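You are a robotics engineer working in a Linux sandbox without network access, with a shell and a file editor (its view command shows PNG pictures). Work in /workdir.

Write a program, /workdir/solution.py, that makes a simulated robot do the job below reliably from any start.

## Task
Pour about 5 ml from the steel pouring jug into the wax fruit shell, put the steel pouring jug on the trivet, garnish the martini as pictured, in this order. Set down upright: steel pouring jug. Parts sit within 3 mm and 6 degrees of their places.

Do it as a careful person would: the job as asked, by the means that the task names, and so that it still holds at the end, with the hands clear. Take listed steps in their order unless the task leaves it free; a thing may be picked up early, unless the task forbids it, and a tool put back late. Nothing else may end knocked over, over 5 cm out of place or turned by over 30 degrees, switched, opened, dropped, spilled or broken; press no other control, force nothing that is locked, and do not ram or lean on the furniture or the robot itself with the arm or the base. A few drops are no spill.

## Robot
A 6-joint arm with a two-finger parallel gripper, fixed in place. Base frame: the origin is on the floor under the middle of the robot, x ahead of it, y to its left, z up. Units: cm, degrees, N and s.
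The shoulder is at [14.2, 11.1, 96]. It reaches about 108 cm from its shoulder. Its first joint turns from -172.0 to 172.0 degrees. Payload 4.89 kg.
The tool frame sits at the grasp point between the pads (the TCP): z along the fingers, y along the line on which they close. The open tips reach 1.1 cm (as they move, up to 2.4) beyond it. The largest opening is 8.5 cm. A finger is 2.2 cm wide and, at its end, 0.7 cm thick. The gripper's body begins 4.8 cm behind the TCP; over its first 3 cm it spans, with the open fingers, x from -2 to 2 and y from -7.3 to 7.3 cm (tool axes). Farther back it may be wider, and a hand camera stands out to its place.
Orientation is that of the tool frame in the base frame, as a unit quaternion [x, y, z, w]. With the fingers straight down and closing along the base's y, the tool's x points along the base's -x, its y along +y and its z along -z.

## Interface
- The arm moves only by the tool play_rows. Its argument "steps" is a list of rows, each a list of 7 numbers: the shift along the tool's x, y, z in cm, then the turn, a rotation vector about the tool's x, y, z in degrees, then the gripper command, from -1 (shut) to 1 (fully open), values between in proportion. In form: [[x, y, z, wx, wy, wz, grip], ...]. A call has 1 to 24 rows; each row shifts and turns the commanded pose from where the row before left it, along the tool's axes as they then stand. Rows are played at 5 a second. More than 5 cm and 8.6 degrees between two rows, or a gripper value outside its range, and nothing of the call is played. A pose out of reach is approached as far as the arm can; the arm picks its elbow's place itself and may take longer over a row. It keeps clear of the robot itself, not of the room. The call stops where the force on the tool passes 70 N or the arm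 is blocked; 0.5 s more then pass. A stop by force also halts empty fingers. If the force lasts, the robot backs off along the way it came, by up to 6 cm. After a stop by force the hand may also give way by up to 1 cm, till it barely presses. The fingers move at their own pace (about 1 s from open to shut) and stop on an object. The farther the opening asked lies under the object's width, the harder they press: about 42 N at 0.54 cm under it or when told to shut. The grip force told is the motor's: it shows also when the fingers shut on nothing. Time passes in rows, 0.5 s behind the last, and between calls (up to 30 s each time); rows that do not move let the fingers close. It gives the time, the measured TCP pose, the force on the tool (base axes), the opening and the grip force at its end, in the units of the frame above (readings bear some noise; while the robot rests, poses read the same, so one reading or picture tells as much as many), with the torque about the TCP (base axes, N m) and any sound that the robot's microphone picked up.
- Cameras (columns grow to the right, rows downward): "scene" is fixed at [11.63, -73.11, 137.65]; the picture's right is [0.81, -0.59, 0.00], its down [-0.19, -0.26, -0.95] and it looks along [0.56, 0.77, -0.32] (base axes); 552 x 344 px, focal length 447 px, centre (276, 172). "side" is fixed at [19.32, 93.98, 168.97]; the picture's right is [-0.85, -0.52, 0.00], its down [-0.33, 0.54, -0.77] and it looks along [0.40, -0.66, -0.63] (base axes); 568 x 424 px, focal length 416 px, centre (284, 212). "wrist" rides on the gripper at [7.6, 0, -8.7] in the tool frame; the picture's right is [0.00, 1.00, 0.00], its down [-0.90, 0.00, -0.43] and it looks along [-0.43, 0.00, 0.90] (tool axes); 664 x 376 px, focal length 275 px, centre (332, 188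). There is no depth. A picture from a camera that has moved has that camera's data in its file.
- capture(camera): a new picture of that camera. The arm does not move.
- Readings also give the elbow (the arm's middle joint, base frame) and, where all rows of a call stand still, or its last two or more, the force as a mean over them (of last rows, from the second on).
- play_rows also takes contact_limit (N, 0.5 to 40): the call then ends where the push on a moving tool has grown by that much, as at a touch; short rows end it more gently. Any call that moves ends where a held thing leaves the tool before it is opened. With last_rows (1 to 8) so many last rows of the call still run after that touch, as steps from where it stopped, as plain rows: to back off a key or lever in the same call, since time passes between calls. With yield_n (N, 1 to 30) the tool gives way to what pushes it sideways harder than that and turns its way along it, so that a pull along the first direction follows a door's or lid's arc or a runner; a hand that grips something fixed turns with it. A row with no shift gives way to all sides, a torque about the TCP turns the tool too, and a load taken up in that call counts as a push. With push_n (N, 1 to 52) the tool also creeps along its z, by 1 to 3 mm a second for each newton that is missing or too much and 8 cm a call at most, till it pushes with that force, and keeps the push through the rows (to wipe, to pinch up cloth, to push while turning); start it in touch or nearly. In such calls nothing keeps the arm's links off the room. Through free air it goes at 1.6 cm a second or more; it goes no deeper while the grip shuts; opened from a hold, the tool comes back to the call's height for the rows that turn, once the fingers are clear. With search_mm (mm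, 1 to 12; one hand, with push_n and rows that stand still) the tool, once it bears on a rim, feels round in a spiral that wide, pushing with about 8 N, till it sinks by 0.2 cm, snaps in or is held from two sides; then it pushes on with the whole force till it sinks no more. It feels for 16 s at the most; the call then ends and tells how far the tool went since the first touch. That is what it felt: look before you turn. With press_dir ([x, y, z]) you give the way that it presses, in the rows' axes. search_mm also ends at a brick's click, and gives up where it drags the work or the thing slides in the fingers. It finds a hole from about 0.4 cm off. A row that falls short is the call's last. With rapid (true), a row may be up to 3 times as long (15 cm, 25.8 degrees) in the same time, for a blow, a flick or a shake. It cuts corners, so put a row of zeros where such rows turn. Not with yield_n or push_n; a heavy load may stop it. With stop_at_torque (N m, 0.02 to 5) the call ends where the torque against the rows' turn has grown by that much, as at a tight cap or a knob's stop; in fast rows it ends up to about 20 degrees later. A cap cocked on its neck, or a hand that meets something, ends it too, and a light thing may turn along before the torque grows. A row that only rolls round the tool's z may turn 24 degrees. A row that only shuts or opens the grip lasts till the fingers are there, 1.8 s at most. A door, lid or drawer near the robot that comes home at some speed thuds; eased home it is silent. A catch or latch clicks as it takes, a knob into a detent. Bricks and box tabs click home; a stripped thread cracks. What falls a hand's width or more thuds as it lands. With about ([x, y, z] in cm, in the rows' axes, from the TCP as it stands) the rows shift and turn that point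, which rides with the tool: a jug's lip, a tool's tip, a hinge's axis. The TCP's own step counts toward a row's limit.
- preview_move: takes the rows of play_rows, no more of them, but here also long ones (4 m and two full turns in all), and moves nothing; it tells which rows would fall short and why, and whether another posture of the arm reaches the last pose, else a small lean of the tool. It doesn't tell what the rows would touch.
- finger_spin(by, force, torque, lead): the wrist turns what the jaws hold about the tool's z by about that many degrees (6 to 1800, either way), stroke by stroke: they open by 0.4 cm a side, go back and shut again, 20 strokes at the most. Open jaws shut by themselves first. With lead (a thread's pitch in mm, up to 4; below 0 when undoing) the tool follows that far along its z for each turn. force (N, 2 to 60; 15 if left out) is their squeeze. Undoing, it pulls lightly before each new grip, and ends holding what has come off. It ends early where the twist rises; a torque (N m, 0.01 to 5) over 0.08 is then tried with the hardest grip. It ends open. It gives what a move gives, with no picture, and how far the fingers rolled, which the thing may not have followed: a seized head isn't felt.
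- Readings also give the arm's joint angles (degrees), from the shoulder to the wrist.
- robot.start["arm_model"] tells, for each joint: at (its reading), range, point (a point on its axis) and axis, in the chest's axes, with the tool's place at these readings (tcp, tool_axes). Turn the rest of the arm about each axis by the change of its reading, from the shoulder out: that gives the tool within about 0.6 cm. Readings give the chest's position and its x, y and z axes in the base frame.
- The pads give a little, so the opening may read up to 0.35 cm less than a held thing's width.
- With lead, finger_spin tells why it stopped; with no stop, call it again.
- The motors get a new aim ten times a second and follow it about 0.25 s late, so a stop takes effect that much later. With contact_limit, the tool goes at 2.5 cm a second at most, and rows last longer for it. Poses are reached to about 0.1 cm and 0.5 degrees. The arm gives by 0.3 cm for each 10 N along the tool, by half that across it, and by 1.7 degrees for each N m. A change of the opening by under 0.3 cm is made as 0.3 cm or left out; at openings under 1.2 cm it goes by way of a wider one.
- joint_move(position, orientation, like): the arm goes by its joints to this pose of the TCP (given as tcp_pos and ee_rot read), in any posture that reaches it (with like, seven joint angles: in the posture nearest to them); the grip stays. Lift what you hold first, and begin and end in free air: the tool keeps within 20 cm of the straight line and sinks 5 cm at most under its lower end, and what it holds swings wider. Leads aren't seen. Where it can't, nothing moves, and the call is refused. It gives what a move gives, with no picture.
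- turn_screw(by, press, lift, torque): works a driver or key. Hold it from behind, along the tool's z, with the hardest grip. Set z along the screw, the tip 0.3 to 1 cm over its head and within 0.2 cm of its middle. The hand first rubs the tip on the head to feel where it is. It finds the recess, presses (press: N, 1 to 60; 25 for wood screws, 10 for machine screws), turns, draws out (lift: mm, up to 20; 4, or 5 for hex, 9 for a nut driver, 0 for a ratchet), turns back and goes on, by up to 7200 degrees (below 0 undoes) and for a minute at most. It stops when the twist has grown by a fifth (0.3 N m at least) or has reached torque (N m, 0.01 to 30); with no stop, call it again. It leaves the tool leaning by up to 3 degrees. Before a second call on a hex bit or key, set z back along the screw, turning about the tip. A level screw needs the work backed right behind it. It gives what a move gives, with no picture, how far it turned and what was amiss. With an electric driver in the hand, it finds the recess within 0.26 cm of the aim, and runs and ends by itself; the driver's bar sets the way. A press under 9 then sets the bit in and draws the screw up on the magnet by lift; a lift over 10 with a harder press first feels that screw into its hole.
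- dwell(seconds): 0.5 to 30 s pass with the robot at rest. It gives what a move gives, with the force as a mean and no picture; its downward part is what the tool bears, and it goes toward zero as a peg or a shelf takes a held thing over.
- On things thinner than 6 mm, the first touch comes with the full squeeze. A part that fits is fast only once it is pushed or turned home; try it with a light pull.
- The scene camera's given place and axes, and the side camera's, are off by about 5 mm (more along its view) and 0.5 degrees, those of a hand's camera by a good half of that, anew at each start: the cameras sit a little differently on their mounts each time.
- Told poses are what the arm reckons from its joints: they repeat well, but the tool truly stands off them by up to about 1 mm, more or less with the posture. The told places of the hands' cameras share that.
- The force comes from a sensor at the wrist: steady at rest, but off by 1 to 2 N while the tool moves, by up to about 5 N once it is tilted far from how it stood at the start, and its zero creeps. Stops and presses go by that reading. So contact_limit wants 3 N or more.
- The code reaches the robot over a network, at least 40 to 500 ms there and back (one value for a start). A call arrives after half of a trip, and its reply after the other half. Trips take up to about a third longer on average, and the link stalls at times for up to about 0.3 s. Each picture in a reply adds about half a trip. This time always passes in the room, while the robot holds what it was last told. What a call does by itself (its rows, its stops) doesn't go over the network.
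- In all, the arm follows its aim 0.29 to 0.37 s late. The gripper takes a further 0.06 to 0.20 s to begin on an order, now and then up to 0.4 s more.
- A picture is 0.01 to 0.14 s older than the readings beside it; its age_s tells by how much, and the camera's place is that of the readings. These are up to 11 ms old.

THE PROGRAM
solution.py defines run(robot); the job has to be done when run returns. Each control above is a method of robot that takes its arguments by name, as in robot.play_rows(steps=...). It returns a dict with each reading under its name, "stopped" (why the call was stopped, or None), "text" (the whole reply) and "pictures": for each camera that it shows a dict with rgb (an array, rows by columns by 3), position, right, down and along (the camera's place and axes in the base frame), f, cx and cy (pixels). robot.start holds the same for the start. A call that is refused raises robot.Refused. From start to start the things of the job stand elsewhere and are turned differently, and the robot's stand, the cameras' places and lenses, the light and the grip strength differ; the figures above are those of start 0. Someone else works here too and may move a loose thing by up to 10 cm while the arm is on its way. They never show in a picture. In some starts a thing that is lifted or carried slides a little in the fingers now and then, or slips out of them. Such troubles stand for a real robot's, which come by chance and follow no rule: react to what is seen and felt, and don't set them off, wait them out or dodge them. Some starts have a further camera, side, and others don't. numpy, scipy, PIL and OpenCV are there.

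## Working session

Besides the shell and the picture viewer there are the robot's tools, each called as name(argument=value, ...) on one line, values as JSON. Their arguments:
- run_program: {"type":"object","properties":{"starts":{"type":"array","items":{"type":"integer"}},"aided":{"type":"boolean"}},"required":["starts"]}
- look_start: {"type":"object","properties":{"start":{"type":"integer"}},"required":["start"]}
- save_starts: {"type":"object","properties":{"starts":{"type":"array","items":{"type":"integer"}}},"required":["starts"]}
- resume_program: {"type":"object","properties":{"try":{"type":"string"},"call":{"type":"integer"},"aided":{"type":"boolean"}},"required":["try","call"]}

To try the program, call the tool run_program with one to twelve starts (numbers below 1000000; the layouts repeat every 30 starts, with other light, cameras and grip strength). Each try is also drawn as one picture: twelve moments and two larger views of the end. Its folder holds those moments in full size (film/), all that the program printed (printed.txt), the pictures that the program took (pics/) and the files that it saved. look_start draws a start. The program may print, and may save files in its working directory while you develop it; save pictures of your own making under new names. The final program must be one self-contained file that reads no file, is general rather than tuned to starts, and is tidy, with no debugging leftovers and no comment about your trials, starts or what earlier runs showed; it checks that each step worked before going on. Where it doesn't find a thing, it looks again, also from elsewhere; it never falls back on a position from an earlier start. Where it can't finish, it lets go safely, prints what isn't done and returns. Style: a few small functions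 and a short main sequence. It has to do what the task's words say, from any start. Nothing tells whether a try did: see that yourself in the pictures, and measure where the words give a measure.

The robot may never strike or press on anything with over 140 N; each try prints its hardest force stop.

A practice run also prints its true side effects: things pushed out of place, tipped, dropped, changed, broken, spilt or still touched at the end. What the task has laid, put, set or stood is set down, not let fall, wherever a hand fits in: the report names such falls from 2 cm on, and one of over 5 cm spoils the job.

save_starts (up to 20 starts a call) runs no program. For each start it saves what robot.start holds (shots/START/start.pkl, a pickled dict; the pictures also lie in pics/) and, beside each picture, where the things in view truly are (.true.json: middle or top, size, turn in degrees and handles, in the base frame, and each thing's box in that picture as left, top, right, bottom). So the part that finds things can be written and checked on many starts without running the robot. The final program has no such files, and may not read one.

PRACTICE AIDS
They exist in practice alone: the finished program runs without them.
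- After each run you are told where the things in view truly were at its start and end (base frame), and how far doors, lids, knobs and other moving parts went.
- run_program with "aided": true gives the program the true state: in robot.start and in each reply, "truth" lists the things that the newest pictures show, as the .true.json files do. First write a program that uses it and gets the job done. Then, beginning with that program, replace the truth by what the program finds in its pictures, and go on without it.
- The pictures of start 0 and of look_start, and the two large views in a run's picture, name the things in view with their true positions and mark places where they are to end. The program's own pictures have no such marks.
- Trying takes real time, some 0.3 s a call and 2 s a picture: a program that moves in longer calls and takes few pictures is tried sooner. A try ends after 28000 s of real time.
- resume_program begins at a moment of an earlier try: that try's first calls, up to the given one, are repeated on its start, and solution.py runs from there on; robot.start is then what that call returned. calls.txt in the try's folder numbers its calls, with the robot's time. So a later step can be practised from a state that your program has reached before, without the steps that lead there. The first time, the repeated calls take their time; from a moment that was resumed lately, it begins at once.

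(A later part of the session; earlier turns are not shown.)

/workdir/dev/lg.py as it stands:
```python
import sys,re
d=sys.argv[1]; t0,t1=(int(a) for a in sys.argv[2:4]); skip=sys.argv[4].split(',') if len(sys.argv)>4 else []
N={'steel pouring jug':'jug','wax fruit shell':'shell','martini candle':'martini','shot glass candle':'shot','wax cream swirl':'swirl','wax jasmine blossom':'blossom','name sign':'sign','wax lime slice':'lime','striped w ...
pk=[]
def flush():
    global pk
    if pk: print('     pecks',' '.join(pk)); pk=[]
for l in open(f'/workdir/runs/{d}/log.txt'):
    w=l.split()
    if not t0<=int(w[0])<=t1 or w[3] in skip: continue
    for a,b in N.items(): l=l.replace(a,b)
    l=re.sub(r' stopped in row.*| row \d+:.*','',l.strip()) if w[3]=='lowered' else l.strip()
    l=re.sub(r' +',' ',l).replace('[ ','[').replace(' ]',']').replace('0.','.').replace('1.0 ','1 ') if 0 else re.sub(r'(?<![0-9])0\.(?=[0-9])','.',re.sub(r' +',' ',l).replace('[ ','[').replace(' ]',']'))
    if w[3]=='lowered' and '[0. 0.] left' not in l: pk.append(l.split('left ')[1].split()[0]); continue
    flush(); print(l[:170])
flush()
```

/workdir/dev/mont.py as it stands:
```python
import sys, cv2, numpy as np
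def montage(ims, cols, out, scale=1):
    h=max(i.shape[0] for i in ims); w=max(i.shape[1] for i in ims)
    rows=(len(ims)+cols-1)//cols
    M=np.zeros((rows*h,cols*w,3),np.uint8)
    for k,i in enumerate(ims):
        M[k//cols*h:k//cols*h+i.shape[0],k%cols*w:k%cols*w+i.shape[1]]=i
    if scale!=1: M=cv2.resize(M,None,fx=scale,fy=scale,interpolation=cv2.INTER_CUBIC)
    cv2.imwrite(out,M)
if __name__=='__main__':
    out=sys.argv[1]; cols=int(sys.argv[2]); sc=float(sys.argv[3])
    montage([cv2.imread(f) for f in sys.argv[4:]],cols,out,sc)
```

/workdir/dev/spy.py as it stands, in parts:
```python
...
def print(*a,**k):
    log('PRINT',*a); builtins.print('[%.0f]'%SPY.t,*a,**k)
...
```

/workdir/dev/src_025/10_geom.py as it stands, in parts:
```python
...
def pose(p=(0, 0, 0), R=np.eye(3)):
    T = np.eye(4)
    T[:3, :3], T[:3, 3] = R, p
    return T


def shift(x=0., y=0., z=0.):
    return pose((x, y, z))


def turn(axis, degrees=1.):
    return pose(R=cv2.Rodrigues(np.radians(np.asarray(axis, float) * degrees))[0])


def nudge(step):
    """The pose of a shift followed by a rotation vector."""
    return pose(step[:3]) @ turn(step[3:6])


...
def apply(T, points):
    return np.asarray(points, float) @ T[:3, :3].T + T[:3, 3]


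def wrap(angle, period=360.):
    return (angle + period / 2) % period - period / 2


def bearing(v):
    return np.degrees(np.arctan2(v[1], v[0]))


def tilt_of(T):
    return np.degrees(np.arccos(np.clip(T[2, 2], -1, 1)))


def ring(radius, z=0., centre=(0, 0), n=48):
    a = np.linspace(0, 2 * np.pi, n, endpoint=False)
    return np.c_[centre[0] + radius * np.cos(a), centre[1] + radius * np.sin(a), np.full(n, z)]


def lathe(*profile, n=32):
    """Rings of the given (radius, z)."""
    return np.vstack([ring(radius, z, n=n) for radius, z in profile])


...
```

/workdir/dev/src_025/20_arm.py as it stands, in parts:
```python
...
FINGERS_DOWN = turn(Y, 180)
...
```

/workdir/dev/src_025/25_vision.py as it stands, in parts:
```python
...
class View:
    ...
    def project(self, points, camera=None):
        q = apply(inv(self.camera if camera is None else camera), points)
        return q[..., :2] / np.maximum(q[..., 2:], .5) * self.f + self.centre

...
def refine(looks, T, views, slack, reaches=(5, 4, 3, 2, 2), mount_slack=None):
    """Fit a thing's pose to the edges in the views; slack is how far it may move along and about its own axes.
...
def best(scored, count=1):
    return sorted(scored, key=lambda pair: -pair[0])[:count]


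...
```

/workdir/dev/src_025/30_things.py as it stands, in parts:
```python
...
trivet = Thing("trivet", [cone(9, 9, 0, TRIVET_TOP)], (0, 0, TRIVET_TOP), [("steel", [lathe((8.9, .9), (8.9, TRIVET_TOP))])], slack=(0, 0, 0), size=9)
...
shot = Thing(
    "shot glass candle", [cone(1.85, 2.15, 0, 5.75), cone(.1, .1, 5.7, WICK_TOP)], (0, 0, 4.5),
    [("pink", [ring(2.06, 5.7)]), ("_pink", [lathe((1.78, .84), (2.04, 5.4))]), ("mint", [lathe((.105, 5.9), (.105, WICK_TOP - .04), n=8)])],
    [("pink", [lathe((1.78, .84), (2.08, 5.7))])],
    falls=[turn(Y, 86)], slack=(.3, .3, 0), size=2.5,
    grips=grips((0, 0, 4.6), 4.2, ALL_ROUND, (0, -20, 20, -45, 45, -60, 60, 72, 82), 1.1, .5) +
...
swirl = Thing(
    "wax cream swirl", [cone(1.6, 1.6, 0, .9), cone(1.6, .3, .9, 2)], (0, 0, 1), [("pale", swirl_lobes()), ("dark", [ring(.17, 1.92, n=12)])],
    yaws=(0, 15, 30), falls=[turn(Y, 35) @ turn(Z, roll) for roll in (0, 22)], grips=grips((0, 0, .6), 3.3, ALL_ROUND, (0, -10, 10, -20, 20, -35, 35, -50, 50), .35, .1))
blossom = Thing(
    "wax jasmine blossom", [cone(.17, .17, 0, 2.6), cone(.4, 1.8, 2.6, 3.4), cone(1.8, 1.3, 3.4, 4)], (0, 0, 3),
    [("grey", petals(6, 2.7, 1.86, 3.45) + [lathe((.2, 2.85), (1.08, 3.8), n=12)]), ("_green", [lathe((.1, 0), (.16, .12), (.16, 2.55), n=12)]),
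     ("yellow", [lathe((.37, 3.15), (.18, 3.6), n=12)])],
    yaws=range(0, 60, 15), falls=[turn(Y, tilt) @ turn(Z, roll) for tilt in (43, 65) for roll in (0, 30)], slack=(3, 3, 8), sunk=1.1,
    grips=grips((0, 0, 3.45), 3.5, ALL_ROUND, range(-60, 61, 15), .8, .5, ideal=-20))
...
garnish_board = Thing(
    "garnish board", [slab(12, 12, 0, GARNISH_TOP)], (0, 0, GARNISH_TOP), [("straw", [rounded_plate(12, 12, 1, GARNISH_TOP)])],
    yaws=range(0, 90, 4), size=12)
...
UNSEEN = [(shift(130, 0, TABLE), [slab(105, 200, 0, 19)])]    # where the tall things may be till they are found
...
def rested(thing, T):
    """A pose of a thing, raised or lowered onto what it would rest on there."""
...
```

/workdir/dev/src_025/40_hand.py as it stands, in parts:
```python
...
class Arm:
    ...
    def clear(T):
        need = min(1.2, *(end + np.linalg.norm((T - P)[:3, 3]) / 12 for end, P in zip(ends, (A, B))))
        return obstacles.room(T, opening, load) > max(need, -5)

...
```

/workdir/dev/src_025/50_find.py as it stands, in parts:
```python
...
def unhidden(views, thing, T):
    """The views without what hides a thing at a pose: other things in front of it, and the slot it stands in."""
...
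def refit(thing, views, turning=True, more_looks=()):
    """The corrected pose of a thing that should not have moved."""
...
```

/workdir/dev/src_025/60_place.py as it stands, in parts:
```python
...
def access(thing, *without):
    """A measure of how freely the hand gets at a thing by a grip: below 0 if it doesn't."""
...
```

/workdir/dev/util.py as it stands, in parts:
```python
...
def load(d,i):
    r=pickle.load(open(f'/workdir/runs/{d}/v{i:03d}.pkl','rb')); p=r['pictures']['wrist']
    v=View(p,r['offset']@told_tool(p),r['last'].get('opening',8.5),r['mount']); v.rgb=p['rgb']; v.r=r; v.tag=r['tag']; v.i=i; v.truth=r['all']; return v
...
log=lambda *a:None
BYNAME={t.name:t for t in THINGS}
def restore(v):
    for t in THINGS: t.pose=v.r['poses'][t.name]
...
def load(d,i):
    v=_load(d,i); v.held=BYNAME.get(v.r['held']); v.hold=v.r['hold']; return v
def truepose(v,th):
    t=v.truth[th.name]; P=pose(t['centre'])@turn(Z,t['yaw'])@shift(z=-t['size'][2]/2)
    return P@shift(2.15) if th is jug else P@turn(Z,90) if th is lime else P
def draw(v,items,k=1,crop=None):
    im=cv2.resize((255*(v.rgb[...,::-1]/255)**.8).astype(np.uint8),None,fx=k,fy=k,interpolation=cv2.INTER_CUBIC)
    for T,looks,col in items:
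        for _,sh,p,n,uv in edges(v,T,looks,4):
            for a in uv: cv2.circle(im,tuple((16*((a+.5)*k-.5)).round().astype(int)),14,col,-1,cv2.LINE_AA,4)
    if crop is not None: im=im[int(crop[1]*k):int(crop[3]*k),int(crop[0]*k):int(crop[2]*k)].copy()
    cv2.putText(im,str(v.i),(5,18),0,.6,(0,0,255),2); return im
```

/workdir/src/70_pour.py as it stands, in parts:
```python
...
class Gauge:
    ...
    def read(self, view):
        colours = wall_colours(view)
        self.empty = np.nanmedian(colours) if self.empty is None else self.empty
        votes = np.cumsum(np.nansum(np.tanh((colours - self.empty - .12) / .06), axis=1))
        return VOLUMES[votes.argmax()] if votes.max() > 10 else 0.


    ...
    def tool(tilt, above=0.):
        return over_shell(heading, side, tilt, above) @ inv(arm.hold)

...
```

```bash
cd /workdir; cat > dev/t4.py <<'E'
from util import *
import re
rows=[]
for d in sorted(glob.glob('runs/02[1-5]_start*')):
    if not os.path.exists(d+'/log.txt'): continue
    prev=None
    for l in open(d+'/log.txt'):
        m=re.match(r'\s*(\d+) v(\d+) c\d+ inspect (.*?) (\d\.\d\d) \[(.*?)\] (\S+)',l)
        if m:
            s=float(m[4]); off=np.array(m[5].split(),float)
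            if s<.36 and s>.1 and prev!='sweep':
                r=pickle.load(open(f'{d}/v{int(m[2]):03d}.pkl','rb')); th=BYNAME[m[3]]; T=r['poses'][th.name]; t=r['all'].get(th.name)
                if T is None or t is None: continue
                c=apply(T,(0,0,t['size'][2]/2 if t['tilt']<15 else th.middle[2]))
                print(d[5:],m[1],m[3].split()[-2:],s,off,m[6],'expected-true',(c-t['centre']).round(1),t['tilt'])
        w=l.split(); prev='sweep' if w[3]=='sweep' or (w[3]=='inspect' and prev=='sweep') else w[3]
E
python dev/t4.py
```

```text
021_start1 515 ['glass', 'candle'] 0.35 [ 0.06  0.02 -0.03] 0.29 expected-true [-0.1  0.   0. ] 0
021_start10 438 ['glass', 'candle'] 0.25 [ 0.02  0.09 -0.01] 0.16 expected-true [-0.1 -0.   0. ] 0
021_start13 442 ['cream', 'swirl'] 0.33 [-0.03  0.37 -1.02] 0.00 expected-true [ 0.5 -0.8  0.8] 0
021_start13 610 ['wax', 'straw'] 0.3 [ 0.15 -0.1   0.  ] 1.14 expected-true [-0.2  0.2 -0. ] 0
021_start22 750 ['wax', 'straw'] 0.35 [ 0.1   0.26 -0.  ] 1.19 expected-true [-0.1 -0.1 -0. ] 0
021_start24 585 ['name', 'sign'] 0.25 [-2.75 -1.15  1.55] 88.89 expected-true [ 7.2 -3.8  0.7] 90
021_start3 446 ['glass', 'candle'] 0.33 [-0.13 -0.03  0.01] 0.11 expected-true [-0. -0. -0.] 0
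022_start11 496 ['name', 'sign'] 0.26 [-2.44  3.12  1.27] 94.60 expected-true [ 2.6 -3.2  1.4] 90
022_start11 760 ['lime', 'slice'] 0.2 [ 0.52 -1.26 -0.  ] 0.19 expected-true [-0.4  3.7  1.4] 90
022_start12 597 ['wax', 'straw'] 0.35 [-0.31  0.22 -0.  ] 1.66 expected-true [ 0.1 -0.2 -0. ] 0
022_start12 748 ['lime', 'slice'] 0.19 [-0.95 -0.34  1.69] 88.15 expected-true [-1.3  3.8  1.4] 90
022_start16 471 ['name', 'sign'] 0.27 [2.86 3.47 1.11] 94.75 expected-true [-3.1 -3.7  1.4] 90
022_start18 518 ['name', 'sign'] 0.33 [0.56 1.46 1.08] 88.13 expected-true [-2.6  0.4  1.4] 90
022_start19 489 ['name', 'sign'] 0.25 [ 2.39 -3.18  1.14] 91.98 expected-true [-2.6  3.5  1.4] 90
022_start19 768 ['lime', 'slice'] 0.3 [ 0.83 -1.84 -0.  ] 0.25 expected-true [-0.8  1.8 -0.7] 12
022_start2 482 ['name', 'sign'] 0.18 [-2.21 -0.25 -0.  ] 0.84 expected-true [4.4 2.  1.4] 90
022_start2 811 ['lime', 'slice'] 0.27 [ 0.05  2.03 -0.  ] 0.29 expected-true [-0.4 -2.9  0.7] 90
022_start21 494 ['name', 'sign'] 0.24 [-2.83  3.05  1.03] 91.80 expected-true [ 3.1 -3.3  1.3] 90
022_start21 704 ['wax', 'straw'] 0.31 [-0.11  0.75 -0.  ] 4.07 expected-true [-0.1 -0.8 -0. ] 5
022_start23 827 ['wax', 'straw'] 0.18 [-5.9   0.31  2.02] 87.15 expected-true [-1.5  2.   2.5] 111
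022_start25 488 ['name', 'sign'] 0.29 [ 1.19 -1.76  0.  ] 2.43 expected-true [-4.2  2.   1.4] 90
022_start25 642 ['wax', 'straw'] 0.13 [2.33 4.6  1.54] 89.94 expected-true [ 1.6 -1.6  2.5] 90
022_start25 734 ['lime', 'slice'] 0.16 [ 0.89 -1.74  0.  ] 0.60 expected-true [-1.1  3.3  0.7] 90
022_start25 768 ['lime', 'slice'] 0.3 [-2.01  0.16  0.  ] 1.72 expected-true [ 2.  -0.5  0.7] 90
022_start28 505 ['name', 'sign'] 0.16 [ 1.66  1.53 -0.  ] 0.66 expected-true [-5.1 -1.7  2.4] 90
022_start28 566 ['wax', 'straw'] 0.25 [4.9  0.17 1.27] 87.97 expected-true [3.3 1.2 2.5] 90
022_start29 620 ['wax', 'straw'] 0.32 [-0.04 -0.1  -0.  ] 0.21 expected-true [ 0.  -0.1 -0. ] 0
022_start29 675 ['wax', 'straw'] 0.11 [0.98 4.16 1.24] 88.20 expected-true [2.9 0.1 2.5] 90
022_start6 623 ['wax', 'straw'] 0.31 [0.04 0.19 0.  ] 1.55 expected-true [-0.1  0.  -0. ] 0
022_start6 893 ['wax', 'straw'] 0.34 [-0.13  0.31 -0.03] 0.82 expected-true [ 0.2 -0.2 -0.1] 180
023_start34 526 ['glass', 'candle'] 0.33 [-0.15 -0.09 -0.05] 0.23 expected-true [0.1 0.  0.1] 0
023_start34 605 ['glass', 'candle'] 0.34 [-0.15 -0.44 -0.08] 0.14 expected-true [0.1 0.4 0.1] 0
023_start34 806 ['name', 'sign'] 0.35 [-0.17  0.07  0.01] 1.75 expected-true [ 0. -0. -0.] 0
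023_start41 510 ['cream', 'swirl'] 0.32 [ 0.4  -0.14 -0.98] 0.00 expected-true [-0.9  0.4  0.8] 0
023_start41 570 ['cream', 'swirl'] 0.35 [-0.02 -0.02 -0.07] 0.00 expected-true [-0.   0.1 -0. ] 0
023_start49 550 ['glass', 'candle'] 0.34 [ 0.2  -0.35 -0.11] 0.31 expected-true [-0.2  0.3  0.1] 0
023_start55 459 ['glass', 'candle'] 0.35 [-0.05  0.16  0.04] 0.07 expected-true [ 0.2 -0.  -0. ] 0
023_start59 484 ['glass', 'candle'] 0.3 [ 0.08 -0.06 -0.  ] 0.13 expected-true [-0.1  0.1 -0. ] 0
023_start59 519 ['glass', 'candle'] 0.12 [ 4.17 -2.27  0.75] 86.68 expected-true [-9.3 -3.4  4.2] 86
023_start59 609 ['cream', 'swirl'] 0.3 [ 0.45 -1.79  0.  ] 0.00 expected-true [-0.5  1.8  0. ] 0
025_start31 360 ['glass', 'candle'] 0.27 [-0.04 -0.06 -0.  ] 0.21 expected-true [ 0.  0. -0.] 0
025_start31 444 ['glass', 'candle'] 0.34 [ 0.24  0.19 -0.09] 0.31 expected-true [-0.3 -0.2  0.1] 0
025_start32 447 ['glass', 'candle'] 0.29 [ 0.02  0.17 -0.01] 0.13 expected-true [-0.1 -0.1  0. ] 0
025_start32 624 ['glass', 'candle'] 0.28 [-0.03  0.16 -0.01] 0.25 expected-true [-0.1 -0.1  0. ] 0
025_start32 797 ['glass', 'candle'] 0.22 [ 0.08  0.16 -0.01] 0.19 expected-true [-0.1 -0.1  0. ] 0
025_start37 683 ['cream', 'swirl'] 0.34 [ 0.17 -0.11 -0.28] 0.00 expected-true [-0.1  0.   0.2] 0
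025_start38 519 ['glass', 'candle'] 0.3 [-0.11 -0.08 -0.13] 0.26 expected-true [0.1 0.1 0.1] 0
025_start40 540 ['glass', 'candle'] 0.31 [ 0.25  0.25 -0.11] 0.41 expected-true [-0.2 -0.2  0.1] 0
025_start43 492 ['glass', 'candle'] 0.16 [3.04 5.73 1.93] 80.66 expected-true [-1.2 -4.2  2.4] 86
025_start43 562 ['glass', 'candle'] 0.31 [ 0.25  0.09 -0.22] 0.30 expected-true [-0.2 -0.   0.2] 0
025_start43 632 ['glass', 'candle'] 0.33 [-0.07 -0.07 -0.02] 0.17 expected-true [0.1 0.1 0. ] 0
025_start43 682 ['cream', 'swirl'] 0.33 [-0.03  0.06 -0.34] 0.00 expected-true [0.  0.1 0.2] 0
025_start45 508 ['cream', 'swirl'] 0.24 [ 0.1   0.21 -1.26] 0.00 expected-true [-0.3 -0.7  1.1] 0
025_start45 831 ['lime', 'slice'] 0.11 [ 0.43  2.15 -0.  ] 0.64 expected-true [ 0.7 -3.5 -0.7] 0
```

```bash
cd /workdir; cat > dev/t5.py <<'E'
from util import *
import re
def sets(th,runs='02[35]'):
    out=[]
    for d in sorted(glob.glob(f'runs/{runs}_start*')):
        k=0
        for l in open(d+'/log.txt'):
            m=re.match(r'\s*(\d+) v(\d+) c\d+ inspect (.*?) (\d\.\d\d) \[(.*?)\] (\S+)',l)
            if m and m[3]==th.name and float(m[6])<10 and k<3:
                V=[load(d[5:],int(m[2])-j) for j in (2,1,0)]; t=V[-1].truth.get(th.name)
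                if t and t['tilt']<5 and all((abs(v.project(np.array(t['centre']))-[332,188])<[200,150]).all() for v in V): out.append((d[5:],m[1],V)); k+=1
    return out
if __name__=='__main__':
  S=sets(shot); print(len(S))
  wick=shot.looks[2]
  alts={'now':shot.looks,
  'r2.11':[("pink",[ring(2.11,5.7)]),("_pink",[lathe((1.78,.84),(2.08,5.4))]),wick],
  'r2.14':[("pink",[ring(2.14,5.7)]),("_pink",[lathe((1.8,.84),(2.12,5.4))]),wick],
  'union':[("pink",[lathe((1.78,.84),(2.11,5.7))]),wick],
  'union+l':[("pink",[lathe((1.78,.84),(2.11,5.7))]),("±light",[ring(1.97,5.6)]),wick],
  }
  for name,looks in alts.items():
    res=[]
    for d,t,V in S:
        restore(V[-1]); T=truepose(V[-1],shot); T=shift(z=round(T[2,3]-91.1,0)*0)@T; T=rested(shot,T)
        W=list(unhidden(V,shot,T))
        s,F=refine(looks,shift(.15,-.1)@T,W,[.4,.4,0,.3,.3,0],(7,5,4,3,2,2))
        res.append((s,*(apply(F,(0,0,4.2))-apply(T,(0,0,4.2)))[:2]))
    res=np.array(res); print(name,'support pct',np.percentile(res[:,0],[0,5,25,50,90]).round(2),'err',res[:,1:].mean(0),res[:,1:].std(0))
E
OMP_NUM_THREADS=1 python dev/t5.py
```

```text
52
now support pct [0.22 0.27 0.34 0.4  0.46] err [-0.001  0.003] [0.062 0.076]
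r2.11 support pct [0.31 0.39 0.42 0.45 0.51] err [-0.009  0.008] [0.058 0.066]
r2.14 support pct [0.39 0.41 0.46 0.51 0.61] err [0.001 0.006] [0.055 0.051]
union support pct [0.33 0.36 0.4  0.45 0.54] err [-0.005 -0.003] [0.059 0.067]
union+l support pct [0.32 0.37 0.4  0.45 0.55] err [ 0.004 -0.011] [0.057 0.06 ]
```

```bash
cd /workdir; cat > dev/t6.py <<'E'
from t5 import *
def test(th,S,alts,slack):
  for name,looks in alts.items():
    res=[]
    for d,t,V in S:
        restore(V[-1]); T=rested(th,truepose(V[-1],th))
        W=list(unhidden(V,th,T))
        s,F=best([refine(looks,shift(.15,-.1)@T@turn(Z,y),W,[.4,.4,0,*slack],(7,5,4,3,2,2)) for y in ((0,) if th is not swirl else (0,15,30))])[0]
        res.append((s,*(apply(F,th.middle)-apply(T,th.middle))[:2],T[2,3]))
    res=np.array(res); hi=res[:,3]>94
    print(name,'support pct',np.percentile(res[~hi,0],[0,5,25,50,90]).round(2),np.percentile(res[hi,0],[0,5,25,50,90]).round(2) if hi.any() else '','err',res[:,1:3].mean(0),res[:,1:3].std(0))
S=sets(shot); wick=shot.looks[2]
test(shot,S,{f'{a} {b} {c} {z}':[("pink",[ring(a,z)]),("_pink",[lathe((c,.84),(b,5.4))]),wick] for a,b,c,z in ((2.14,2.12,1.8,5.7),(2.17,2.12,1.8,5.7),(2.17,2.15,1.85,5.7),(2.15,2.08,1.78,5.7),(2.15,2.12,1.8,5.6),(2.15,2.12,1.8,5.78),(2.2,2.12,1.8,5.7))},(.3,.3,0))
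S=sets(swirl); print(len(S))
def scaled(k,dz): return [[*(p*[k,k,1]+[0,0,dz] for p in swirl.looks[0][1])]]
test(swirl,S,{f'{sh} {k} {dz}':[(sh,scaled(k,dz)[0]),swirl.looks[1]] for sh,k,dz in (('pale',1,0),('pale',1.03,0),('pale',1.03,.1),('pale',1,.1),('pale',.97,0),('light',1,0),('grey',1,0))},(0,0,5))
E
OMP_NUM_THREADS=1 python dev/t6.py
```

```text
2.14 2.12 1.8 5.7 support pct [0.39 0.41 0.46 0.51 0.61]  err [0.001 0.007] [0.055 0.051]
2.17 2.12 1.8 5.7 support pct [0.39 0.42 0.48 0.54 0.64]  err [0.003 0.009] [0.054 0.05 ]
2.17 2.15 1.85 5.7 support pct [0.37 0.4  0.47 0.52 0.64]  err [0.005 0.009] [0.053 0.047]
2.15 2.08 1.78 5.7 support pct [0.4  0.42 0.49 0.51 0.64]  err [-0.001  0.007] [0.056 0.054]
2.15 2.12 1.8 5.6 support pct [0.34 0.38 0.43 0.46 0.53]  err [0.002 0.01 ] [0.055 0.052]
2.15 2.12 1.8 5.78 support pct [0.34 0.41 0.49 0.6  0.68]  err [0.004 0.008] [0.052 0.056]
2.2 2.12 1.8 5.7 support pct [0.31 0.38 0.45 0.51 0.61]  err [0.002 0.009] [0.056 0.055]
52
pale 1 0 support pct [0.12 0.19 0.37 0.5  0.71] [0.33 0.34 0.42 0.47 0.6 ] err [0.017 0.021] [0.067 0.06 ]
pale 1.03 0 support pct [0.15 0.2  0.47 0.59 0.78] [0.44 0.45 0.51 0.57 0.74] err [0.016 0.023] [0.061 0.06 ]
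pale 1.03 0.1 support pct [0.15 0.2  0.53 0.71 0.8 ] [0.56 0.63 0.7  0.76 0.89] err [0.017 0.015] [0.061 0.056]
pale 1 0.1 support pct [0.12 0.19 0.52 0.62 0.78] [0.39 0.46 0.57 0.6  0.74] err [0.017 0.012] [0.064 0.053]
pale 0.97 0 support pct [0.11 0.14 0.28 0.37 0.49] [0.25 0.26 0.32 0.35 0.41] err [0.026 0.035] [0.09  0.088]
light 1 0 support pct [0.16 0.21 0.44 0.55 0.75] [0.37 0.37 0.46 0.51 0.64] err [0.021 0.016] [0.074 0.059]
grey 1 0 support pct [0.1  0.18 0.37 0.47 0.68] [0.28 0.3  0.38 0.43 0.54] err [0.013 0.022] [0.069 0.06 ]
```

```bash
cd /workdir; cat > dev/t7.py <<'E'
from t5 import *
exec(open('dev/t6.py').read().split('S=sets')[0])
S=sets(swirl)
def scaled(k,dz,kz=1): return [p*[k,k,kz]+[0,0,dz] for p in swirl.looks[0][1]]
for d,t,V in S:
    restore(V[-1]); T0=truepose(V[-1],swirl); T=rested(swirl,T0)
    if abs(T[2,3]-T0[2,3])>.11: print(d,t,T0[2,3],T[2,3],V[-1].truth[swirl.name]['size'])
test(swirl,S,{f'{k} {dz} {kz} {h}':[('pale',scaled(k,dz,kz)),("dark", [ring(.17, h, n=12)])] for k,dz,kz,h in ((1.03,.1,1,1.92),(1.05,.1,1,1.92),(1.03,.15,1,1.92),(1.03,.1,1,2.05),(1.03,.1,1.05,2.1),(1.03,.05,1.05,2.05),(1.04,.1,.95,2))},(0,0,5))
E
OMP_NUM_THREADS=1 python dev/t7.py
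```

```text
023_start58 382 91.4 90.0 [3.2, 3.2, 2.0]
023_start58 524 91.4 90.0 [3.2, 3.2, 2.0]
025_start40 591 91.4 90.0 [3.2, 3.2, 2.0]
1.03 0.1 1 1.92 support pct [0.15 0.2  0.53 0.71 0.8 ] [0.56 0.63 0.7  0.76 0.89] err [0.017 0.015] [0.061 0.056]
1.05 0.1 1 1.92 support pct [0.18 0.19 0.46 0.62 0.78] [0.56 0.65 0.71 0.77 0.88] err [0.021 0.015] [0.063 0.055]
1.03 0.15 1 1.92 support pct [0.16 0.19 0.46 0.62 0.82] [0.58 0.73 0.8  0.82 0.89] err [0.017 0.01 ] [0.066 0.06 ]
1.03 0.1 1 2.05 support pct [0.16 0.2  0.49 0.67 0.8 ] [0.56 0.63 0.71 0.76 0.89] err [0.017 0.015] [0.062 0.057]
1.03 0.1 1.05 2.1 support pct [0.15 0.2  0.43 0.6  0.79] [0.59 0.71 0.79 0.81 0.89] err [0.018 0.012] [0.064 0.059]
1.03 0.05 1.05 2.05 support pct [0.14 0.2  0.48 0.69 0.77] [0.51 0.62 0.68 0.73 0.88] err [0.017 0.017] [0.06  0.057]
1.04 0.1 0.95 2 support pct [0.16 0.19 0.5  0.69 0.79] [0.55 0.57 0.63 0.68 0.85] err [0.017 0.016] [0.061 0.055]
```

```bash
cd /workdir; cat > dev/t8.py <<'E'
import re,glob,collections,numpy as np
D=collections.defaultdict(list)
for d in sorted(glob.glob('runs/02[345]_start*')):
    for l in open(d+'/log.txt'):
        m=re.match(r'\s*(\d+) v(\d+) c\d+ (inspect|refit|hold|lip|stem) ?(.*?) (\d\.\d\d) \[(.*?)\]',l)
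        if m:
            off=np.array(m[6].split(),float)[:3]
            if np.linalg.norm(off)<.8: D[m[3],m[4]].append(float(m[5]))
for k in sorted(D): print(k,len(D[k]),np.percentile(D[k],[0,2,10,50]).round(2))
E
python dev/t8.py
```

```text
('hold', 'martini candle') 62 [0.15 0.17 0.31 0.62]
('hold', 'steel pouring jug') 170 [0.04 0.19 0.51 0.68]
('inspect', 'martini candle') 82 [0.33 0.37 0.44 0.59]
('inspect', 'name sign') 45 [0.35 0.39 0.47 0.68]
('inspect', 'serving board') 31 [0.39 0.41 0.44 0.55]
('inspect', 'shot glass candle') 83 [0.14 0.21 0.23 0.35]
('inspect', 'steel pouring jug') 107 [0.43 0.48 0.52 0.58]
('inspect', 'striped wax straw') 53 [0.28 0.36 0.41 0.57]
('inspect', 'trivet') 45 [0.71 0.72 0.75 0.91]
('inspect', 'wax cream swirl') 57 [0.01 0.23 0.36 0.49]
('inspect', 'wax fruit shell') 105 [0.36 0.4  0.48 0.64]
('inspect', 'wax jasmine blossom') 52 [0.36 0.36 0.45 0.59]
('inspect', 'wax lime slice') 49 [0.26 0.28 0.34 0.61]
('lip', '') 1066 [0.23 0.3  0.36 0.55]
('refit', 'martini candle') 161 [0.26 0.29 0.4  0.62]
('refit', 'name sign') 25 [0.34 0.41 0.59 0.77]
('refit', 'serving board') 247 [0.   0.33 0.44 0.6 ]
('refit', 'shot glass candle') 72 [0.3  0.32 0.35 0.42]
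('refit', 'steel pouring jug') 46 [0.37 0.45 0.5  0.59]
('refit', 'striped wax straw') 22 [0.43 0.44 0.49 0.56]
('refit', 'wax cream swirl') 31 [0.49 0.53 0.62 0.75]
('refit', 'wax fruit shell') 57 [0.3  0.39 0.56 0.76]
('refit', 'wax jasmine blossom') 27 [0.27 0.28 0.52 0.67]
('refit', 'wax lime slice') 24 [0.3  0.31 0.51 0.67]
('stem', '') 67 [0.18 0.28 0.32 0.65]
```

```bash
cd /workdir; cat > dev/t9.py <<'E'
from util import *
for d in sorted(glob.glob('runs/02[35]_start*')):
    fs=sorted(glob.glob(d+'/v*.pkl')); r=pickle.load(open(fs[-1],'rb')); r0=pickle.load(open(fs[12],'rb')); G=r['poses'][garnish_board.name]
    t=r['all'].get(garnish_board.name); t0=r0['all'].get(garnish_board.name)
    if G is not None and t: print(d[5:],(G[:2,3]-t['centre'][:2]).round(1),round(wrap(bearing(G[:,0])-t['yaw'],90)),'moved',np.subtract(t['centre'],t0['centre'])[:2].round(1),end=' | ')
E
python dev/t9.py; python dev/lg.py 025_start40 0 190 | cut -c1-150;  python dev/lg.py 025_start40 555 600 | cut -c1-150
```

```text
023_start34 [0.  0.1] 0 moved [ 0.  -0.1] | 023_start36 [0.1 0.1] 0 moved [0. 0.] | 023_start41 [-0.1 -0.1] 0 moved [0. 0.] | 023_start42 [-0.1 -0.4] 0 moved [0.1 0.1] | 023_start46 [-0. -0.] 0 moved [0. 0.] | 023_start48 [-0. -0.] 0 moved [0.1 0. ] | 023_start49 [ 0.2 -0.3] 0 moved [0. 0.] | 023_start51 [ 0.1 -0.3] 0 moved [0.  0.1] | 023_start53 [ 0.2 -0.3] 0 moved [0. 0.] | 023_start55 [-0.  -0.3] -1 moved [0.2 0. ] | 023_start58 [0.1 0.1] 0 moved [0.2 0. ] | 023_start59 [ 0.  -0.2] 0 moved [-0.1  0.3] | 025_start30 [-0.1 -0. ] 0 moved [0. 0.] | 025_start31 [0.  0.1] 0 moved [0. 0.] | 025_start32 [-0.2  0.2] 0 moved [ 0.  -0.1] | 025_start33 [-0. -0.] 0 moved [0. 0.] | 025_start35 [-0.1 -0.1] 0 moved [0. 0.] | 025_start37 [ 0.1 -0.1] 0 moved [0. 0.] | 025_start38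 [-0.3  0.5] -3 moved [ 0.4 -0.8] | 025_start39 [0.1 0.1] 0 moved [0. 0.] | 025_start40 [-4.4 -1.6] -25 moved [4.7 1.7] | 025_start43 [-0.   0.3] 0 moved [0.1 0. ] | 025_start44 [-0.1 -0.1] 0 moved [0. 0.] | 025_start45 [-0.  -0.2] 0 moved [0. 0.] | 0 v0 c0 STEP survey
6 v2 c4 sweep trivet [.93 71.43 -24.74 91.8] [.54 89.16 -54.01 91.8]
18 v6 c12 sweep leaflet [.49 68.19 34.84 92.] [.48 68.19 34.83 92.]
18 v6 c12 sweep jug [.34 46.78 -1.05 105.5] [.25 61.26 -22.62 105.5]
18 v6 c12 sweep garnish board [.8 49.5 58.51 91.4] [.8 49.5 58.51 91.4]
18 v6 c12 sweep board [.51 45.89 27.56 91.8] [.25 45.81 23.37 91.8]
18 v6 c12 sweep shell [.63 47.75 10.13 92.] [.1 52.39 14.32 92.]
44 v10 c20 sweep martini [.36 53.09 67.8 105.4] [.19 67.46 80.79 104.]
44 v10 c20 sweep shot [.57 46.84 54.56 95.9] [.56 46.85 54.57 95.9]
44 v10 c20 sweep lime [.68 41.77 66.81 92.4] [.13 61.59 43.98 91.7]
44 v10 c20 sweep straw [.27 58.38 50.42 94.2] [.11 59.38 50.88 94.18]
44 v10 c20 sweep sign [.53 41.67 51.4 92.9] [.52 41.6 51.38 92.9]
44 v10 c20 sweep swirl [.71 58.23 55.13 92.4] [.26 38.31 68.05 90.85]
44 v10 c20 sweep blossom [.5 61.31 43.4 91.61] [.18 60.84 42.36 93.]
82 v13 c26 inspect martini .45 [.01 -.29 -0.] .00
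90 v16 c32 inspect jug .50 [-.04 .29 -0.] .00
99 v19 c38 sweep straw [.31 58.05 50.64 94.2] [.1 59.65 47.88 90.08]
113 v22 c44 sweep straw [.15 46.74 39.54 91.44] [.06 41.09 67.56 94.2]
128 v25 c50 sweep straw [.28 58.17 50.65 94.2] [.15 72.13 56.77 94.]
141 v28 c56 sweep straw [.42 58.11 50.57 94.2] [.42 58.12 50.57 94.2]
156 v31 c62 inspect straw .28 [.06 -.05 -0.] .91
163 v34 c68 inspect straw .05 [1.53 -1.02 -0.] .91
171 v37 c74 sweep straw [.42 65.72 56.4 93.99] [.09 41.78 62.79 94.2]
186 v40 c80 inspect straw .52 [-.12 .15 .01] 4.72
186 v40 c80 STEP calibrate
555 v132 c305 inspect shot .32 [.1 -.02 0.] .24
561 v135 c311 inspect shot .34 [.1 -.05 -0.] .46
561 v135 c311 refit board .57 [-.09 .02 -0. 0. 0. -.09] 3
561 v135 c311 seated shot [.08 .01 -0.] .46 .93
561 v135 c311 STEP assemble swirl
570 v138 c317 inspect swirl .01 [.06 .23 .18] 35.25
578 v141 c323 sweep swirl [.53 63.33 60.42 92.27] [.23 48.45 48.71 92.54]
591 v144 c329 inspect swirl .38 [.13 -.27 .02] 4.41
591 v144 c329 plan swirl .92 [-0. -0. -2.55 -0. 0. -60.] [3.3 0.]
600 v146 c334 refit swirl .61 [.01 0. -.01 0. -0. .22] 2
```

```bash
cd /workdir; cat > dev/t10.py <<'E'
from util import *
for d in sorted(glob.glob('runs/0[12][0-9]_start*')):
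    if int(d[5:8])<17: continue
    last={}; touched=set(); out=[]
    for f in sorted(glob.glob(d+'/v*.pkl')):
        r=pickle.load(open(f,'rb'))
        if r.get('held'): touched.add(r['held'])
        for t in r.get('truth',[]):
            n=t['name']
            if n in last and 'centre' in t and n not in touched and n in BYNAME:
                dd=np.linalg.norm(np.subtract(t['centre'],last[n]['centre']))
                if dd>1.5 and not (abs(t['centre'][2]-last[n]['centre'][2])>.3): out.append('%s@%d:%.0f'%(n.split()[-1] if 'board' not in n and 'candle' not in n else n.split()[0],r['t'],dd))
            last[n]=t
    if out: print(d[5:],*out,end=' | ')
E
python dev/t10.py
```

```text
Traceback (most recent call last):
  File "/workdir/dev/t10.py", line 11, in <module>
    dd=np.linalg.norm(np.subtract(t['centre'],last[n]['centre']))
                                              ~~~~~~~^^^^^^^^^^
KeyError: 'centre'
```

```bash
cd /workdir; sed -i "s/if n in last and 'centre' in t and/if n in last and 'centre' in t and 'centre' in last[n] and/" dev/t10.py; python dev/t10.py
```

```text
019_start2 shot@353:10 | 020_start15 shell@220:4 | 021_start8 serving@335:9 | 022_start2 shot@124:8 shot@479:2 shot@481:3 | 022_start21 blossom@309:2 | 023_start58 shell@138:6 | 024_start1024 serving@250:8 | 024_start1144 swirl@129:7 | 025_start40 shot@127:4 shot@137:5 martini@160:2 shot@160:4 swirl@160:7 sign@160:9 slice@160:3 straw@160:10 garnish@160:5 | 025_start43 shot@109:6 | 
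```

```bash
cd /workdir; cat > dev/t1.py <<'E'
from util import *
d='025_start40'
ims=[]
for i in range(20,36):
    v=load(d,i); a=v.truth
    print(i,round(v.r['t']),v.tool[:3,3].round(0),v.tool[:3,2].round(1),np.round(v.r['last']['force'],0),*[(n.split()[0][:4],a[n]['centre'],a[n]['yaw'],a[n]['tilt']) for n in (shot.name,garnish_board.name)])
    if i in (22,23,24,25,26,28,31,32): ims.append(draw(v,[],.75))
montage(ims,2,'dev/m.png')
E
python dev/t1.py; cat runs/025_start40/printed.txt | head; ls runs/025_start40 | grep -v pkl
```

```text
20 110 [ 49.  55. 109.] [-0.  0. -1.] [-0. -0.  0.] ('shot', [46.7, 54.6, 95.6], 6.0, 0) ('garn', [49.2, 58.4, 90.7], -86.0, 0)
21 112 [ 39.  61. 109.] [ 0.  0. -1.] [-0. -0.  1.] ('shot', [46.7, 54.6, 95.6], 6.0, 0) ('garn', [49.2, 58.4, 90.7], -86.0, 0)
22 113 [ 29.  55. 109.] [ 0.  0. -1.] [-0.  0.  1.] ('shot', [46.7, 54.6, 95.6], 6.0, 0) ('garn', [49.2, 58.4, 90.7], -86.0, 0)
23 124 [ 66.  45. 107.] [ 0.2  0.3 -0.9] [ 1. -0.  1.] ('shot', [46.7, 54.6, 95.6], 6.0, 0) ('garn', [49.2, 58.4, 90.7], -86.0, 0)
24 126 [ 60.  54. 109.] [ 0.2  0.3 -0.9] [ 0. -0.  1.] ('shot', [46.7, 54.6, 95.6], 6.0, 0) ('garn', [49.2, 58.4, 90.7], -86.0, 0)
25 128 [ 49.  55. 107.] [ 0.2  0.3 -0.9] [0. 0. 1.] ('shot', [49.2, 57.2, 95.6], 6.0, 0) ('garn', [49.2, 58.4, 90.7], -86.0, 0)
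26 137 [ 58.  40. 109.] [ 0.  0. -1.] [-0. -0.  0.] ('shot', [52.5, 60.7, 95.6], 23.0, 0) ('garn', [49.2, 58.4, 90.7], -86.0, 0)
27 140 [ 52.  49. 109.] [ 0.  0. -1.] [ 1. -0. -0.] ('shot', [52.5, 60.7, 95.6], 23.0, 0) ('garn', [49.2, 58.4, 90.7], -86.0, 0)
28 141 [ 41.  50. 109.] [-0. -0. -1.] [ 0. -0. -0.] ('shot', [52.5, 60.7, 95.6], 23.0, 0) ('garn', [49.2, 58.4, 90.7], -86.0, 0)
29 152 [ 63.  47. 101.] [ 0.3 -0.  -0.9] [1. 0. 1.] ('shot', [52.5, 60.7, 95.6], 23.0, 0) ('garn', [49.2, 58.4, 90.7], -86.0, 0)
30 154 [ 56.  44. 100.] [ 0.3  0.  -0.9] [0. 0. 2.] ('shot', [52.5, 60.7, 95.6], 23.0, 0) ('garn', [49.2, 58.4, 90.7], -86.0, 0)
31 156 [50. 47. 96.] [ 0.3  0.  -0.9] [1. 0. 1.] ('shot', [52.5, 60.7, 95.6], 23.0, 0) ('garn', [49.2, 58.4, 90.7], -86.0, 0)
32 160 [64. 55. 99.] [ 0.  0. -1.] [-0. -0. -0.] ('shot', [55.9, 63.3, 95.6], 46.0, 0) ('garn', [53.9, 60.1, 90.7], -61.0, 0)
33 162 [ 64.  47. 101.] [ 0. -0. -1.] [0. 0. 0.] ('shot', [55.9, 63.3, 95.6], 46.0, 0) ('garn', [53.9, 60.1, 90.7], -61.0, 0)
34 163 [58. 43. 99.] [ 0. -0. -1.] [0. 0. 1.] ('shot', [55.9, 63.3, 95.6], 46.0, 0) ('garn', [53.9, 60.1, 90.7], -61.0, 0)
35 168 [ 41.  75. 109.] [ 0.3  0.2 -0.9] [1. 0. 1.] ('shot', [55.9, 63.3, 95.6], 46.0, 0) ('garn', [53.9, 60.1, 90.7], -61.0, 0)
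[907] the wax jasmine blossom does not go in
[1183] Not done: placing the name sign, placing the striped wax straw, placing the wax lime slice, placing the wax fruit shell
calls.txt
film
film.png
log.txt
pics
printed.txt
solution.py
```

View /workdir/dev/m.png

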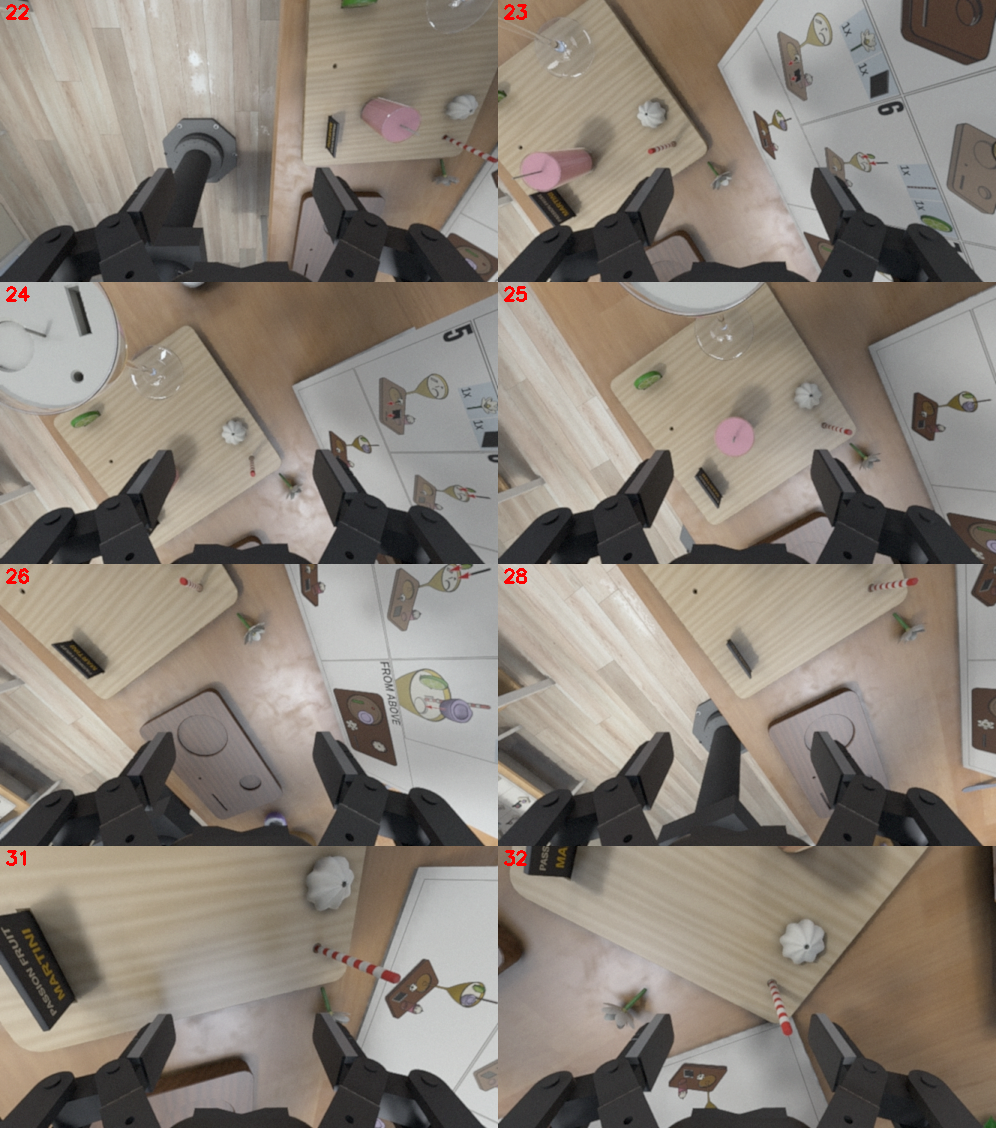

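```bash
cd /workdir; cat > dev/t11.py <<'E'
from util import *
out=[]
log=lambda *a: out.append(round(a[2],2)) if a[0]=='refit' else None
import util; util.log=log
for d in sorted(glob.glob('runs/025_start*')):
    fs=sorted(glob.glob(d+'/v*.pkl')); tags=[pickle.load(open(f,'rb'))['tag'] for f in fs]
    A=[i+1 for i,t in enumerate(tags) if t.startswith('park_jug/insert/line_up')][:3]; B=[i+1 for i,t in enumerate(tags) if t.startswith('park_jug/assemble/locate')][:3]
    res=[]
    for I in A,B:
        V=[load(d[5:],i) for i in I]; restore(V[-1])
        try: T=refit(trivet,V); res.append((out[-1],(T-trivet.pose)[:2,3].round(2),(T[:2,3]-V[-1].truth['trivet']['centre'][:2]).round(1)))
        except Trouble: res.append((out[-1],'FAIL'))
    print(d[5:],len(A),len(B),res)
E
python dev/t11.py; grep -E "seated steel" runs/025_start{37,38,43,45}/log.txt | cut -c1-120; python dev/lg.py 025_start37 354 436 note,steered,heel,lifted | cut -c1-130
```

```text
025_start30 2 3 [(np.float64(0.88), array([-0.02,  0.09]), array([-0. ,  0.2])), (np.float64(0.92), array([0.03, 0.01]), array([0. , 0.1]))]
025_start31 3 3 [(np.float64(0.94), array([-0.06,  0.04]), array([-0.,  0.])), (np.float64(0.91), array([-0.06,  0.03]), array([-0.,  0.]))]
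025_start32 2 3 [(np.float64(0.88), array([-0.07,  0.05]), array([-0.1,  0.1])), (np.float64(0.81), array([-0.05,  0.1 ]), array([-0.1,  0.2]))]
025_start33 3 3 [(np.float64(0.94), array([ 0.1 , -0.07]), array([ 0.1, -0. ])), (np.float64(0.92), array([-0.01,  0.01]), array([-0.,  0.]))]
025_start35 3 3 [(np.float64(0.94), array([ 0.17, -0.  ]), array([ 0.1, -0.1])), (np.float64(0.89), array([0.18, 0.04]), array([ 0.1, -0. ]))]
025_start37 2 3 [(np.float64(0.89), array([-0.04,  0.14]), array([-0. ,  0.1])), (np.float64(0.87), array([0.02, 0.01]), array([ 0. , -0.1]))]
025_start38 3 3 [(np.float64(0.92), array([-0.05,  0.01]), array([-0., -0.])), (np.float64(0.89), array([0.02, 0.01]), array([ 0., -0.]))]
025_start39 3 3 [(np.float64(0.94), array([ 0.12, -0.07]), array([ 0. , -0.1])), (np.float64(0.92), array([0.07, 0.01]), array([-0., -0.]))]
025_start40 3 3 [(np.float64(0.91), array([-0.04, -0.01]), array([-0., -0.])), (np.float64(0.87), array([-0.06, -0.06]), array([-0.1, -0.1]))]
025_start43 3 3 [(np.float64(0.91), array([-0.09, -0.03]), array([0., 0.])), (np.float64(0.88), array([-0.06,  0.01]), array([0. , 0.1]))]
runs/025_start37/log.txt: 383 v84 c181 seated steel pouring jug [ 0.04 -0.06  0.  ] 0.00 -2.85
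runs/025_start38/log.txt: 372 v78 c168 seated steel pouring jug [ 0.05 -0.07  0.  ] 0.00 0.16
runs/025_start43/log.txt: 338 v85 c183 seated steel pouring jug [ 0.08  0.02 -0.  ] 0.00 -0.03
runs/025_start45/log.txt: 283 v73 c157 seated steel pouring jug [0.01 0.1  0.  ] 0.00 0.68
354 v78 c164 STEP park_jug
354 v79 c165 hold jug .68 [-.04 -.08 .02 -.15 3.53 -.16]
366 v81 c170 hold jug .58 [-.17 -.02 -.13 .76 1.04 -1.26]
373 v81 c173 lowered jug [0. 0.] left .17 [.04 .03] [0. -.3 -2.3]
383 v84 c181 inspect jug .48 [.01 -.07 -.19] .00
383 v84 c181 seated jug [.04 -.06 0.] .00 -2.85
383 v84 c181 STEP stand_up shot
383 v84 c181 STEP stand_up swirl
394 v87 c187 inspect swirl .54 [-.11 .11 -.18] 29.53
394 v87 c187 plan swirl .58 [-0. -0. -2.55 -0. -0. -165.] [3.3 255.]
405 v90 c194 refit swirl .64 [.08 .01 .06 .9 1.18 -.6] 3
409 v90 c196 gripped swirl [-.07 .09 .07 -.15 -.16 .24] 3.17 18.50 [-.2 -.6 .7]
432 v94 c209 lowered swirl [0. 0.] left .18 [0. .04] [.8 -.2 1.6]
435 v94 c211 STEP assemble martiniTraceback (most recent call last):
  File "/workdir/dev/t11.py", line 10, in <module>
    V=[load(d[5:],i) for i in I]; restore(V[-1])
                                          ~^^^^
IndexError: list index out of range
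```

```bash
cd /workdir; cat > dev/t12.py <<'E'
from util import *
import re
UNSEEN.clear()
for d in sorted(glob.glob('runs/02[235]_start*')):
    L=open(d+'/log.txt').read().splitlines()
    for k,l in enumerate(L):
        m=re.match(r'\s*(\d+) v(\d+) c\d+ plan wax jasmine blossom (\S+) \[(.*?)\]',l)
        if m:
            v=load(d[5:],int(m[2])+1); restore(v)
            st=np.array(m[4].split(),float); g=FINGERS_DOWN@nudge(st); lean=np.degrees(np.arcsin(g[2,0]))
            n=0
            for l2 in L[k+1:]:
                if ' lowered ' in l2: n+=1
                if ' inspect ' in l2 or 'PRINT' in l2: break
            if tilt_of(blossom.pose)>15:
                a=access(blossom); ok={}
                for c,G,w in blossom.grips:
                    r=a(blossom.pose@G,w); le=round(np.degrees(np.arcsin(G[2,0])))
                    if r>0: ok[le]=min(ok.get(le,(9,)),(round(6*abs((blossom.pose@G)[2,1])+c,1),round(r,1)))
                print(d[5:],m[1],'tilt %.0f lean %.0f pecks %d'%(tilt_of(blossom.pose),lean,n),{k:tuple(map(float,x)) for k,x in ok.items()})
            else: print('      up',d[5:],'lean %.0f pecks %d'%(lean,n)) if n>2 or abs(lean+15)>16 else None
E
python dev/t12.py
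```

```text
023_start34 665 tilt 43 lean -30 pecks 2 {30: (3.3, 0.1), 45: (3.6, 0.1), 60: (4.0, 0.1), -45: (2.6, 0.1), -30: (2.3, 0.1), -60: (3.0, 0.1)}
023_start42 486 tilt 43 lean -45 pecks 3 {-60: (1.0, 1.7), -45: (0.7, 1.4), -30: (0.3, 0.9), -15: (0.2, 0.5), 15: (0.9, 0.5), 30: (1.3, 0.9), 45: (1.7, 1.4), 60: (2.0, 1.7)}
023_start46 561 tilt 41 lean -30 pecks 1 {-60: (1.1, 0.7), -45: (0.7, 0.8), -30: (0.3, 1.0), -15: (0.2, 1.0), 0: (0.6, 1.0), 15: (2.0, 1.1), 30: (2.4, 1.1), 45: (2.7, 1.1), 60: (3.1, 1.0)}
023_start48 552 tilt 43 lean -30 pecks 1 {-60: (1.1, 1.7), -45: (0.7, 1.7), -30: (0.3, 1.3), 60: (3.9, 1.2), 30: (3.1, 0.8), 45: (3.5, 1.2)}
023_start53 568 tilt 64 lean -30 pecks 1 {-60: (1.0, 4.7), -45: (0.7, 5.3), -30: (0.3, 5.3), -15: (0.2, 5.4), 15: (0.9, 5.4), 30: (1.3, 5.3), 45: (1.7, 5.3), 60: (2.0, 4.7)}
023_start55 587 tilt 43 lean -45 pecks 1 {-45: (0.6, 0.4), -30: (2.2, 0.6), 45: (1.6, 0.4), 60: (2.0, 0.4), 30: (3.2, 0.6), -60: (1.0, 0.4)}
023_start58 574 tilt 64 lean -30 pecks 2 {-60: (1.0, 3.0), -45: (1.6, 3.6), -30: (0.3, 3.5), -15: (0.2, 3.5), 60: (2.0, 3.0), 15: (0.9, 3.5), 30: (1.3, 3.5), 45: (2.6, 3.6)}
023_start59 650 tilt 63 lean -30 pecks 3 {-60: (2.0, 2.3), 60: (3.0, 2.3), 30: (1.3, 3.3), 45: (2.6, 3.1), -45: (1.6, 3.1), -30: (0.3, 3.3)}
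025_start30 532 tilt 64 lean -30 pecks 1 {-60: (1.1, 5.9), 30: (1.4, 6.2), 45: (1.8, 6.2), 60: (2.1, 5.9), 15: (1.0, 6.3), -45: (0.8, 6.2), -30: (0.4, 6.2), -15: (0.3, 6.3)}
025_start33 443 tilt 42 lean -30 pecks 1 {-60: (1.2, 1.5), -45: (0.8, 1.6), -30: (0.4, 1.2), 30: (1.4, 1.2), 45: (1.8, 1.6), 60: (2.2, 1.5), 15: (1.0, 0.8), -15: (0.3, 0.8)}
025_start35 762 tilt 64 lean -30 pecks 1 {-45: (0.7, 3.5), -30: (0.3, 6.0), -15: (0.2, 6.6), -60: (1.1, 2.0), 15: (0.9, 6.6), 30: (1.3, 6.2), 45: (1.7, 5.4), 60: (2.1, 4.4)}
025_start37 692 tilt 64 lean -30 pecks 1 {15: (0.9, 5.7), 30: (1.3, 5.6), 45: (1.7, 5.6), 60: (2.1, 5.0), -60: (1.1, 5.0), -45: (0.7, 5.6), -30: (0.3, 5.6), -15: (0.2, 5.7)}
025_start39 739 tilt 42 lean -30 pecks 3 {-45: (0.7, 1.0), -30: (0.3, 0.5), 45: (1.7, 1.0), 15: (1.8, 0.1), 30: (1.3, 0.5), 60: (2.0, 1.0), -60: (1.0, 1.0), -15: (1.1, 0.1)}
025_start40 648 tilt 64 lean -60 pecks 14 {30: (1.3, 0.2), 45: (1.7, 0.7), 60: (2.1, 1.2), -60: (1.1, 1.2), -45: (0.7, 0.7), -30: (0.3, 0.2)}
025_start40 951 tilt 64 lean -60 pecks 12 {-60: (1.1, 1.3), -45: (0.7, 0.8), -30: (0.3, 0.3), 30: (1.3, 0.3), 45: (1.7, 0.8), 60: (2.1, 1.3)}
      up 025_start43 lean -30 pecks 6
025_start45 577 tilt 64 lean -30 pecks 0 {30: (1.3, 3.2), 45: (2.5, 3.2), 60: (3.4, 2.9), -45: (1.5, 3.2), -30: (0.3, 3.2), -60: (2.4, 2.9)}
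025_start45 603 tilt 64 lean -30 pecks 1 {30: (1.6, 3.2), 45: (2.9, 3.2), 60: (3.3, 2.4), -60: (2.3, 2.4), -45: (1.9, 3.2), -30: (0.6, 3.2)}
```

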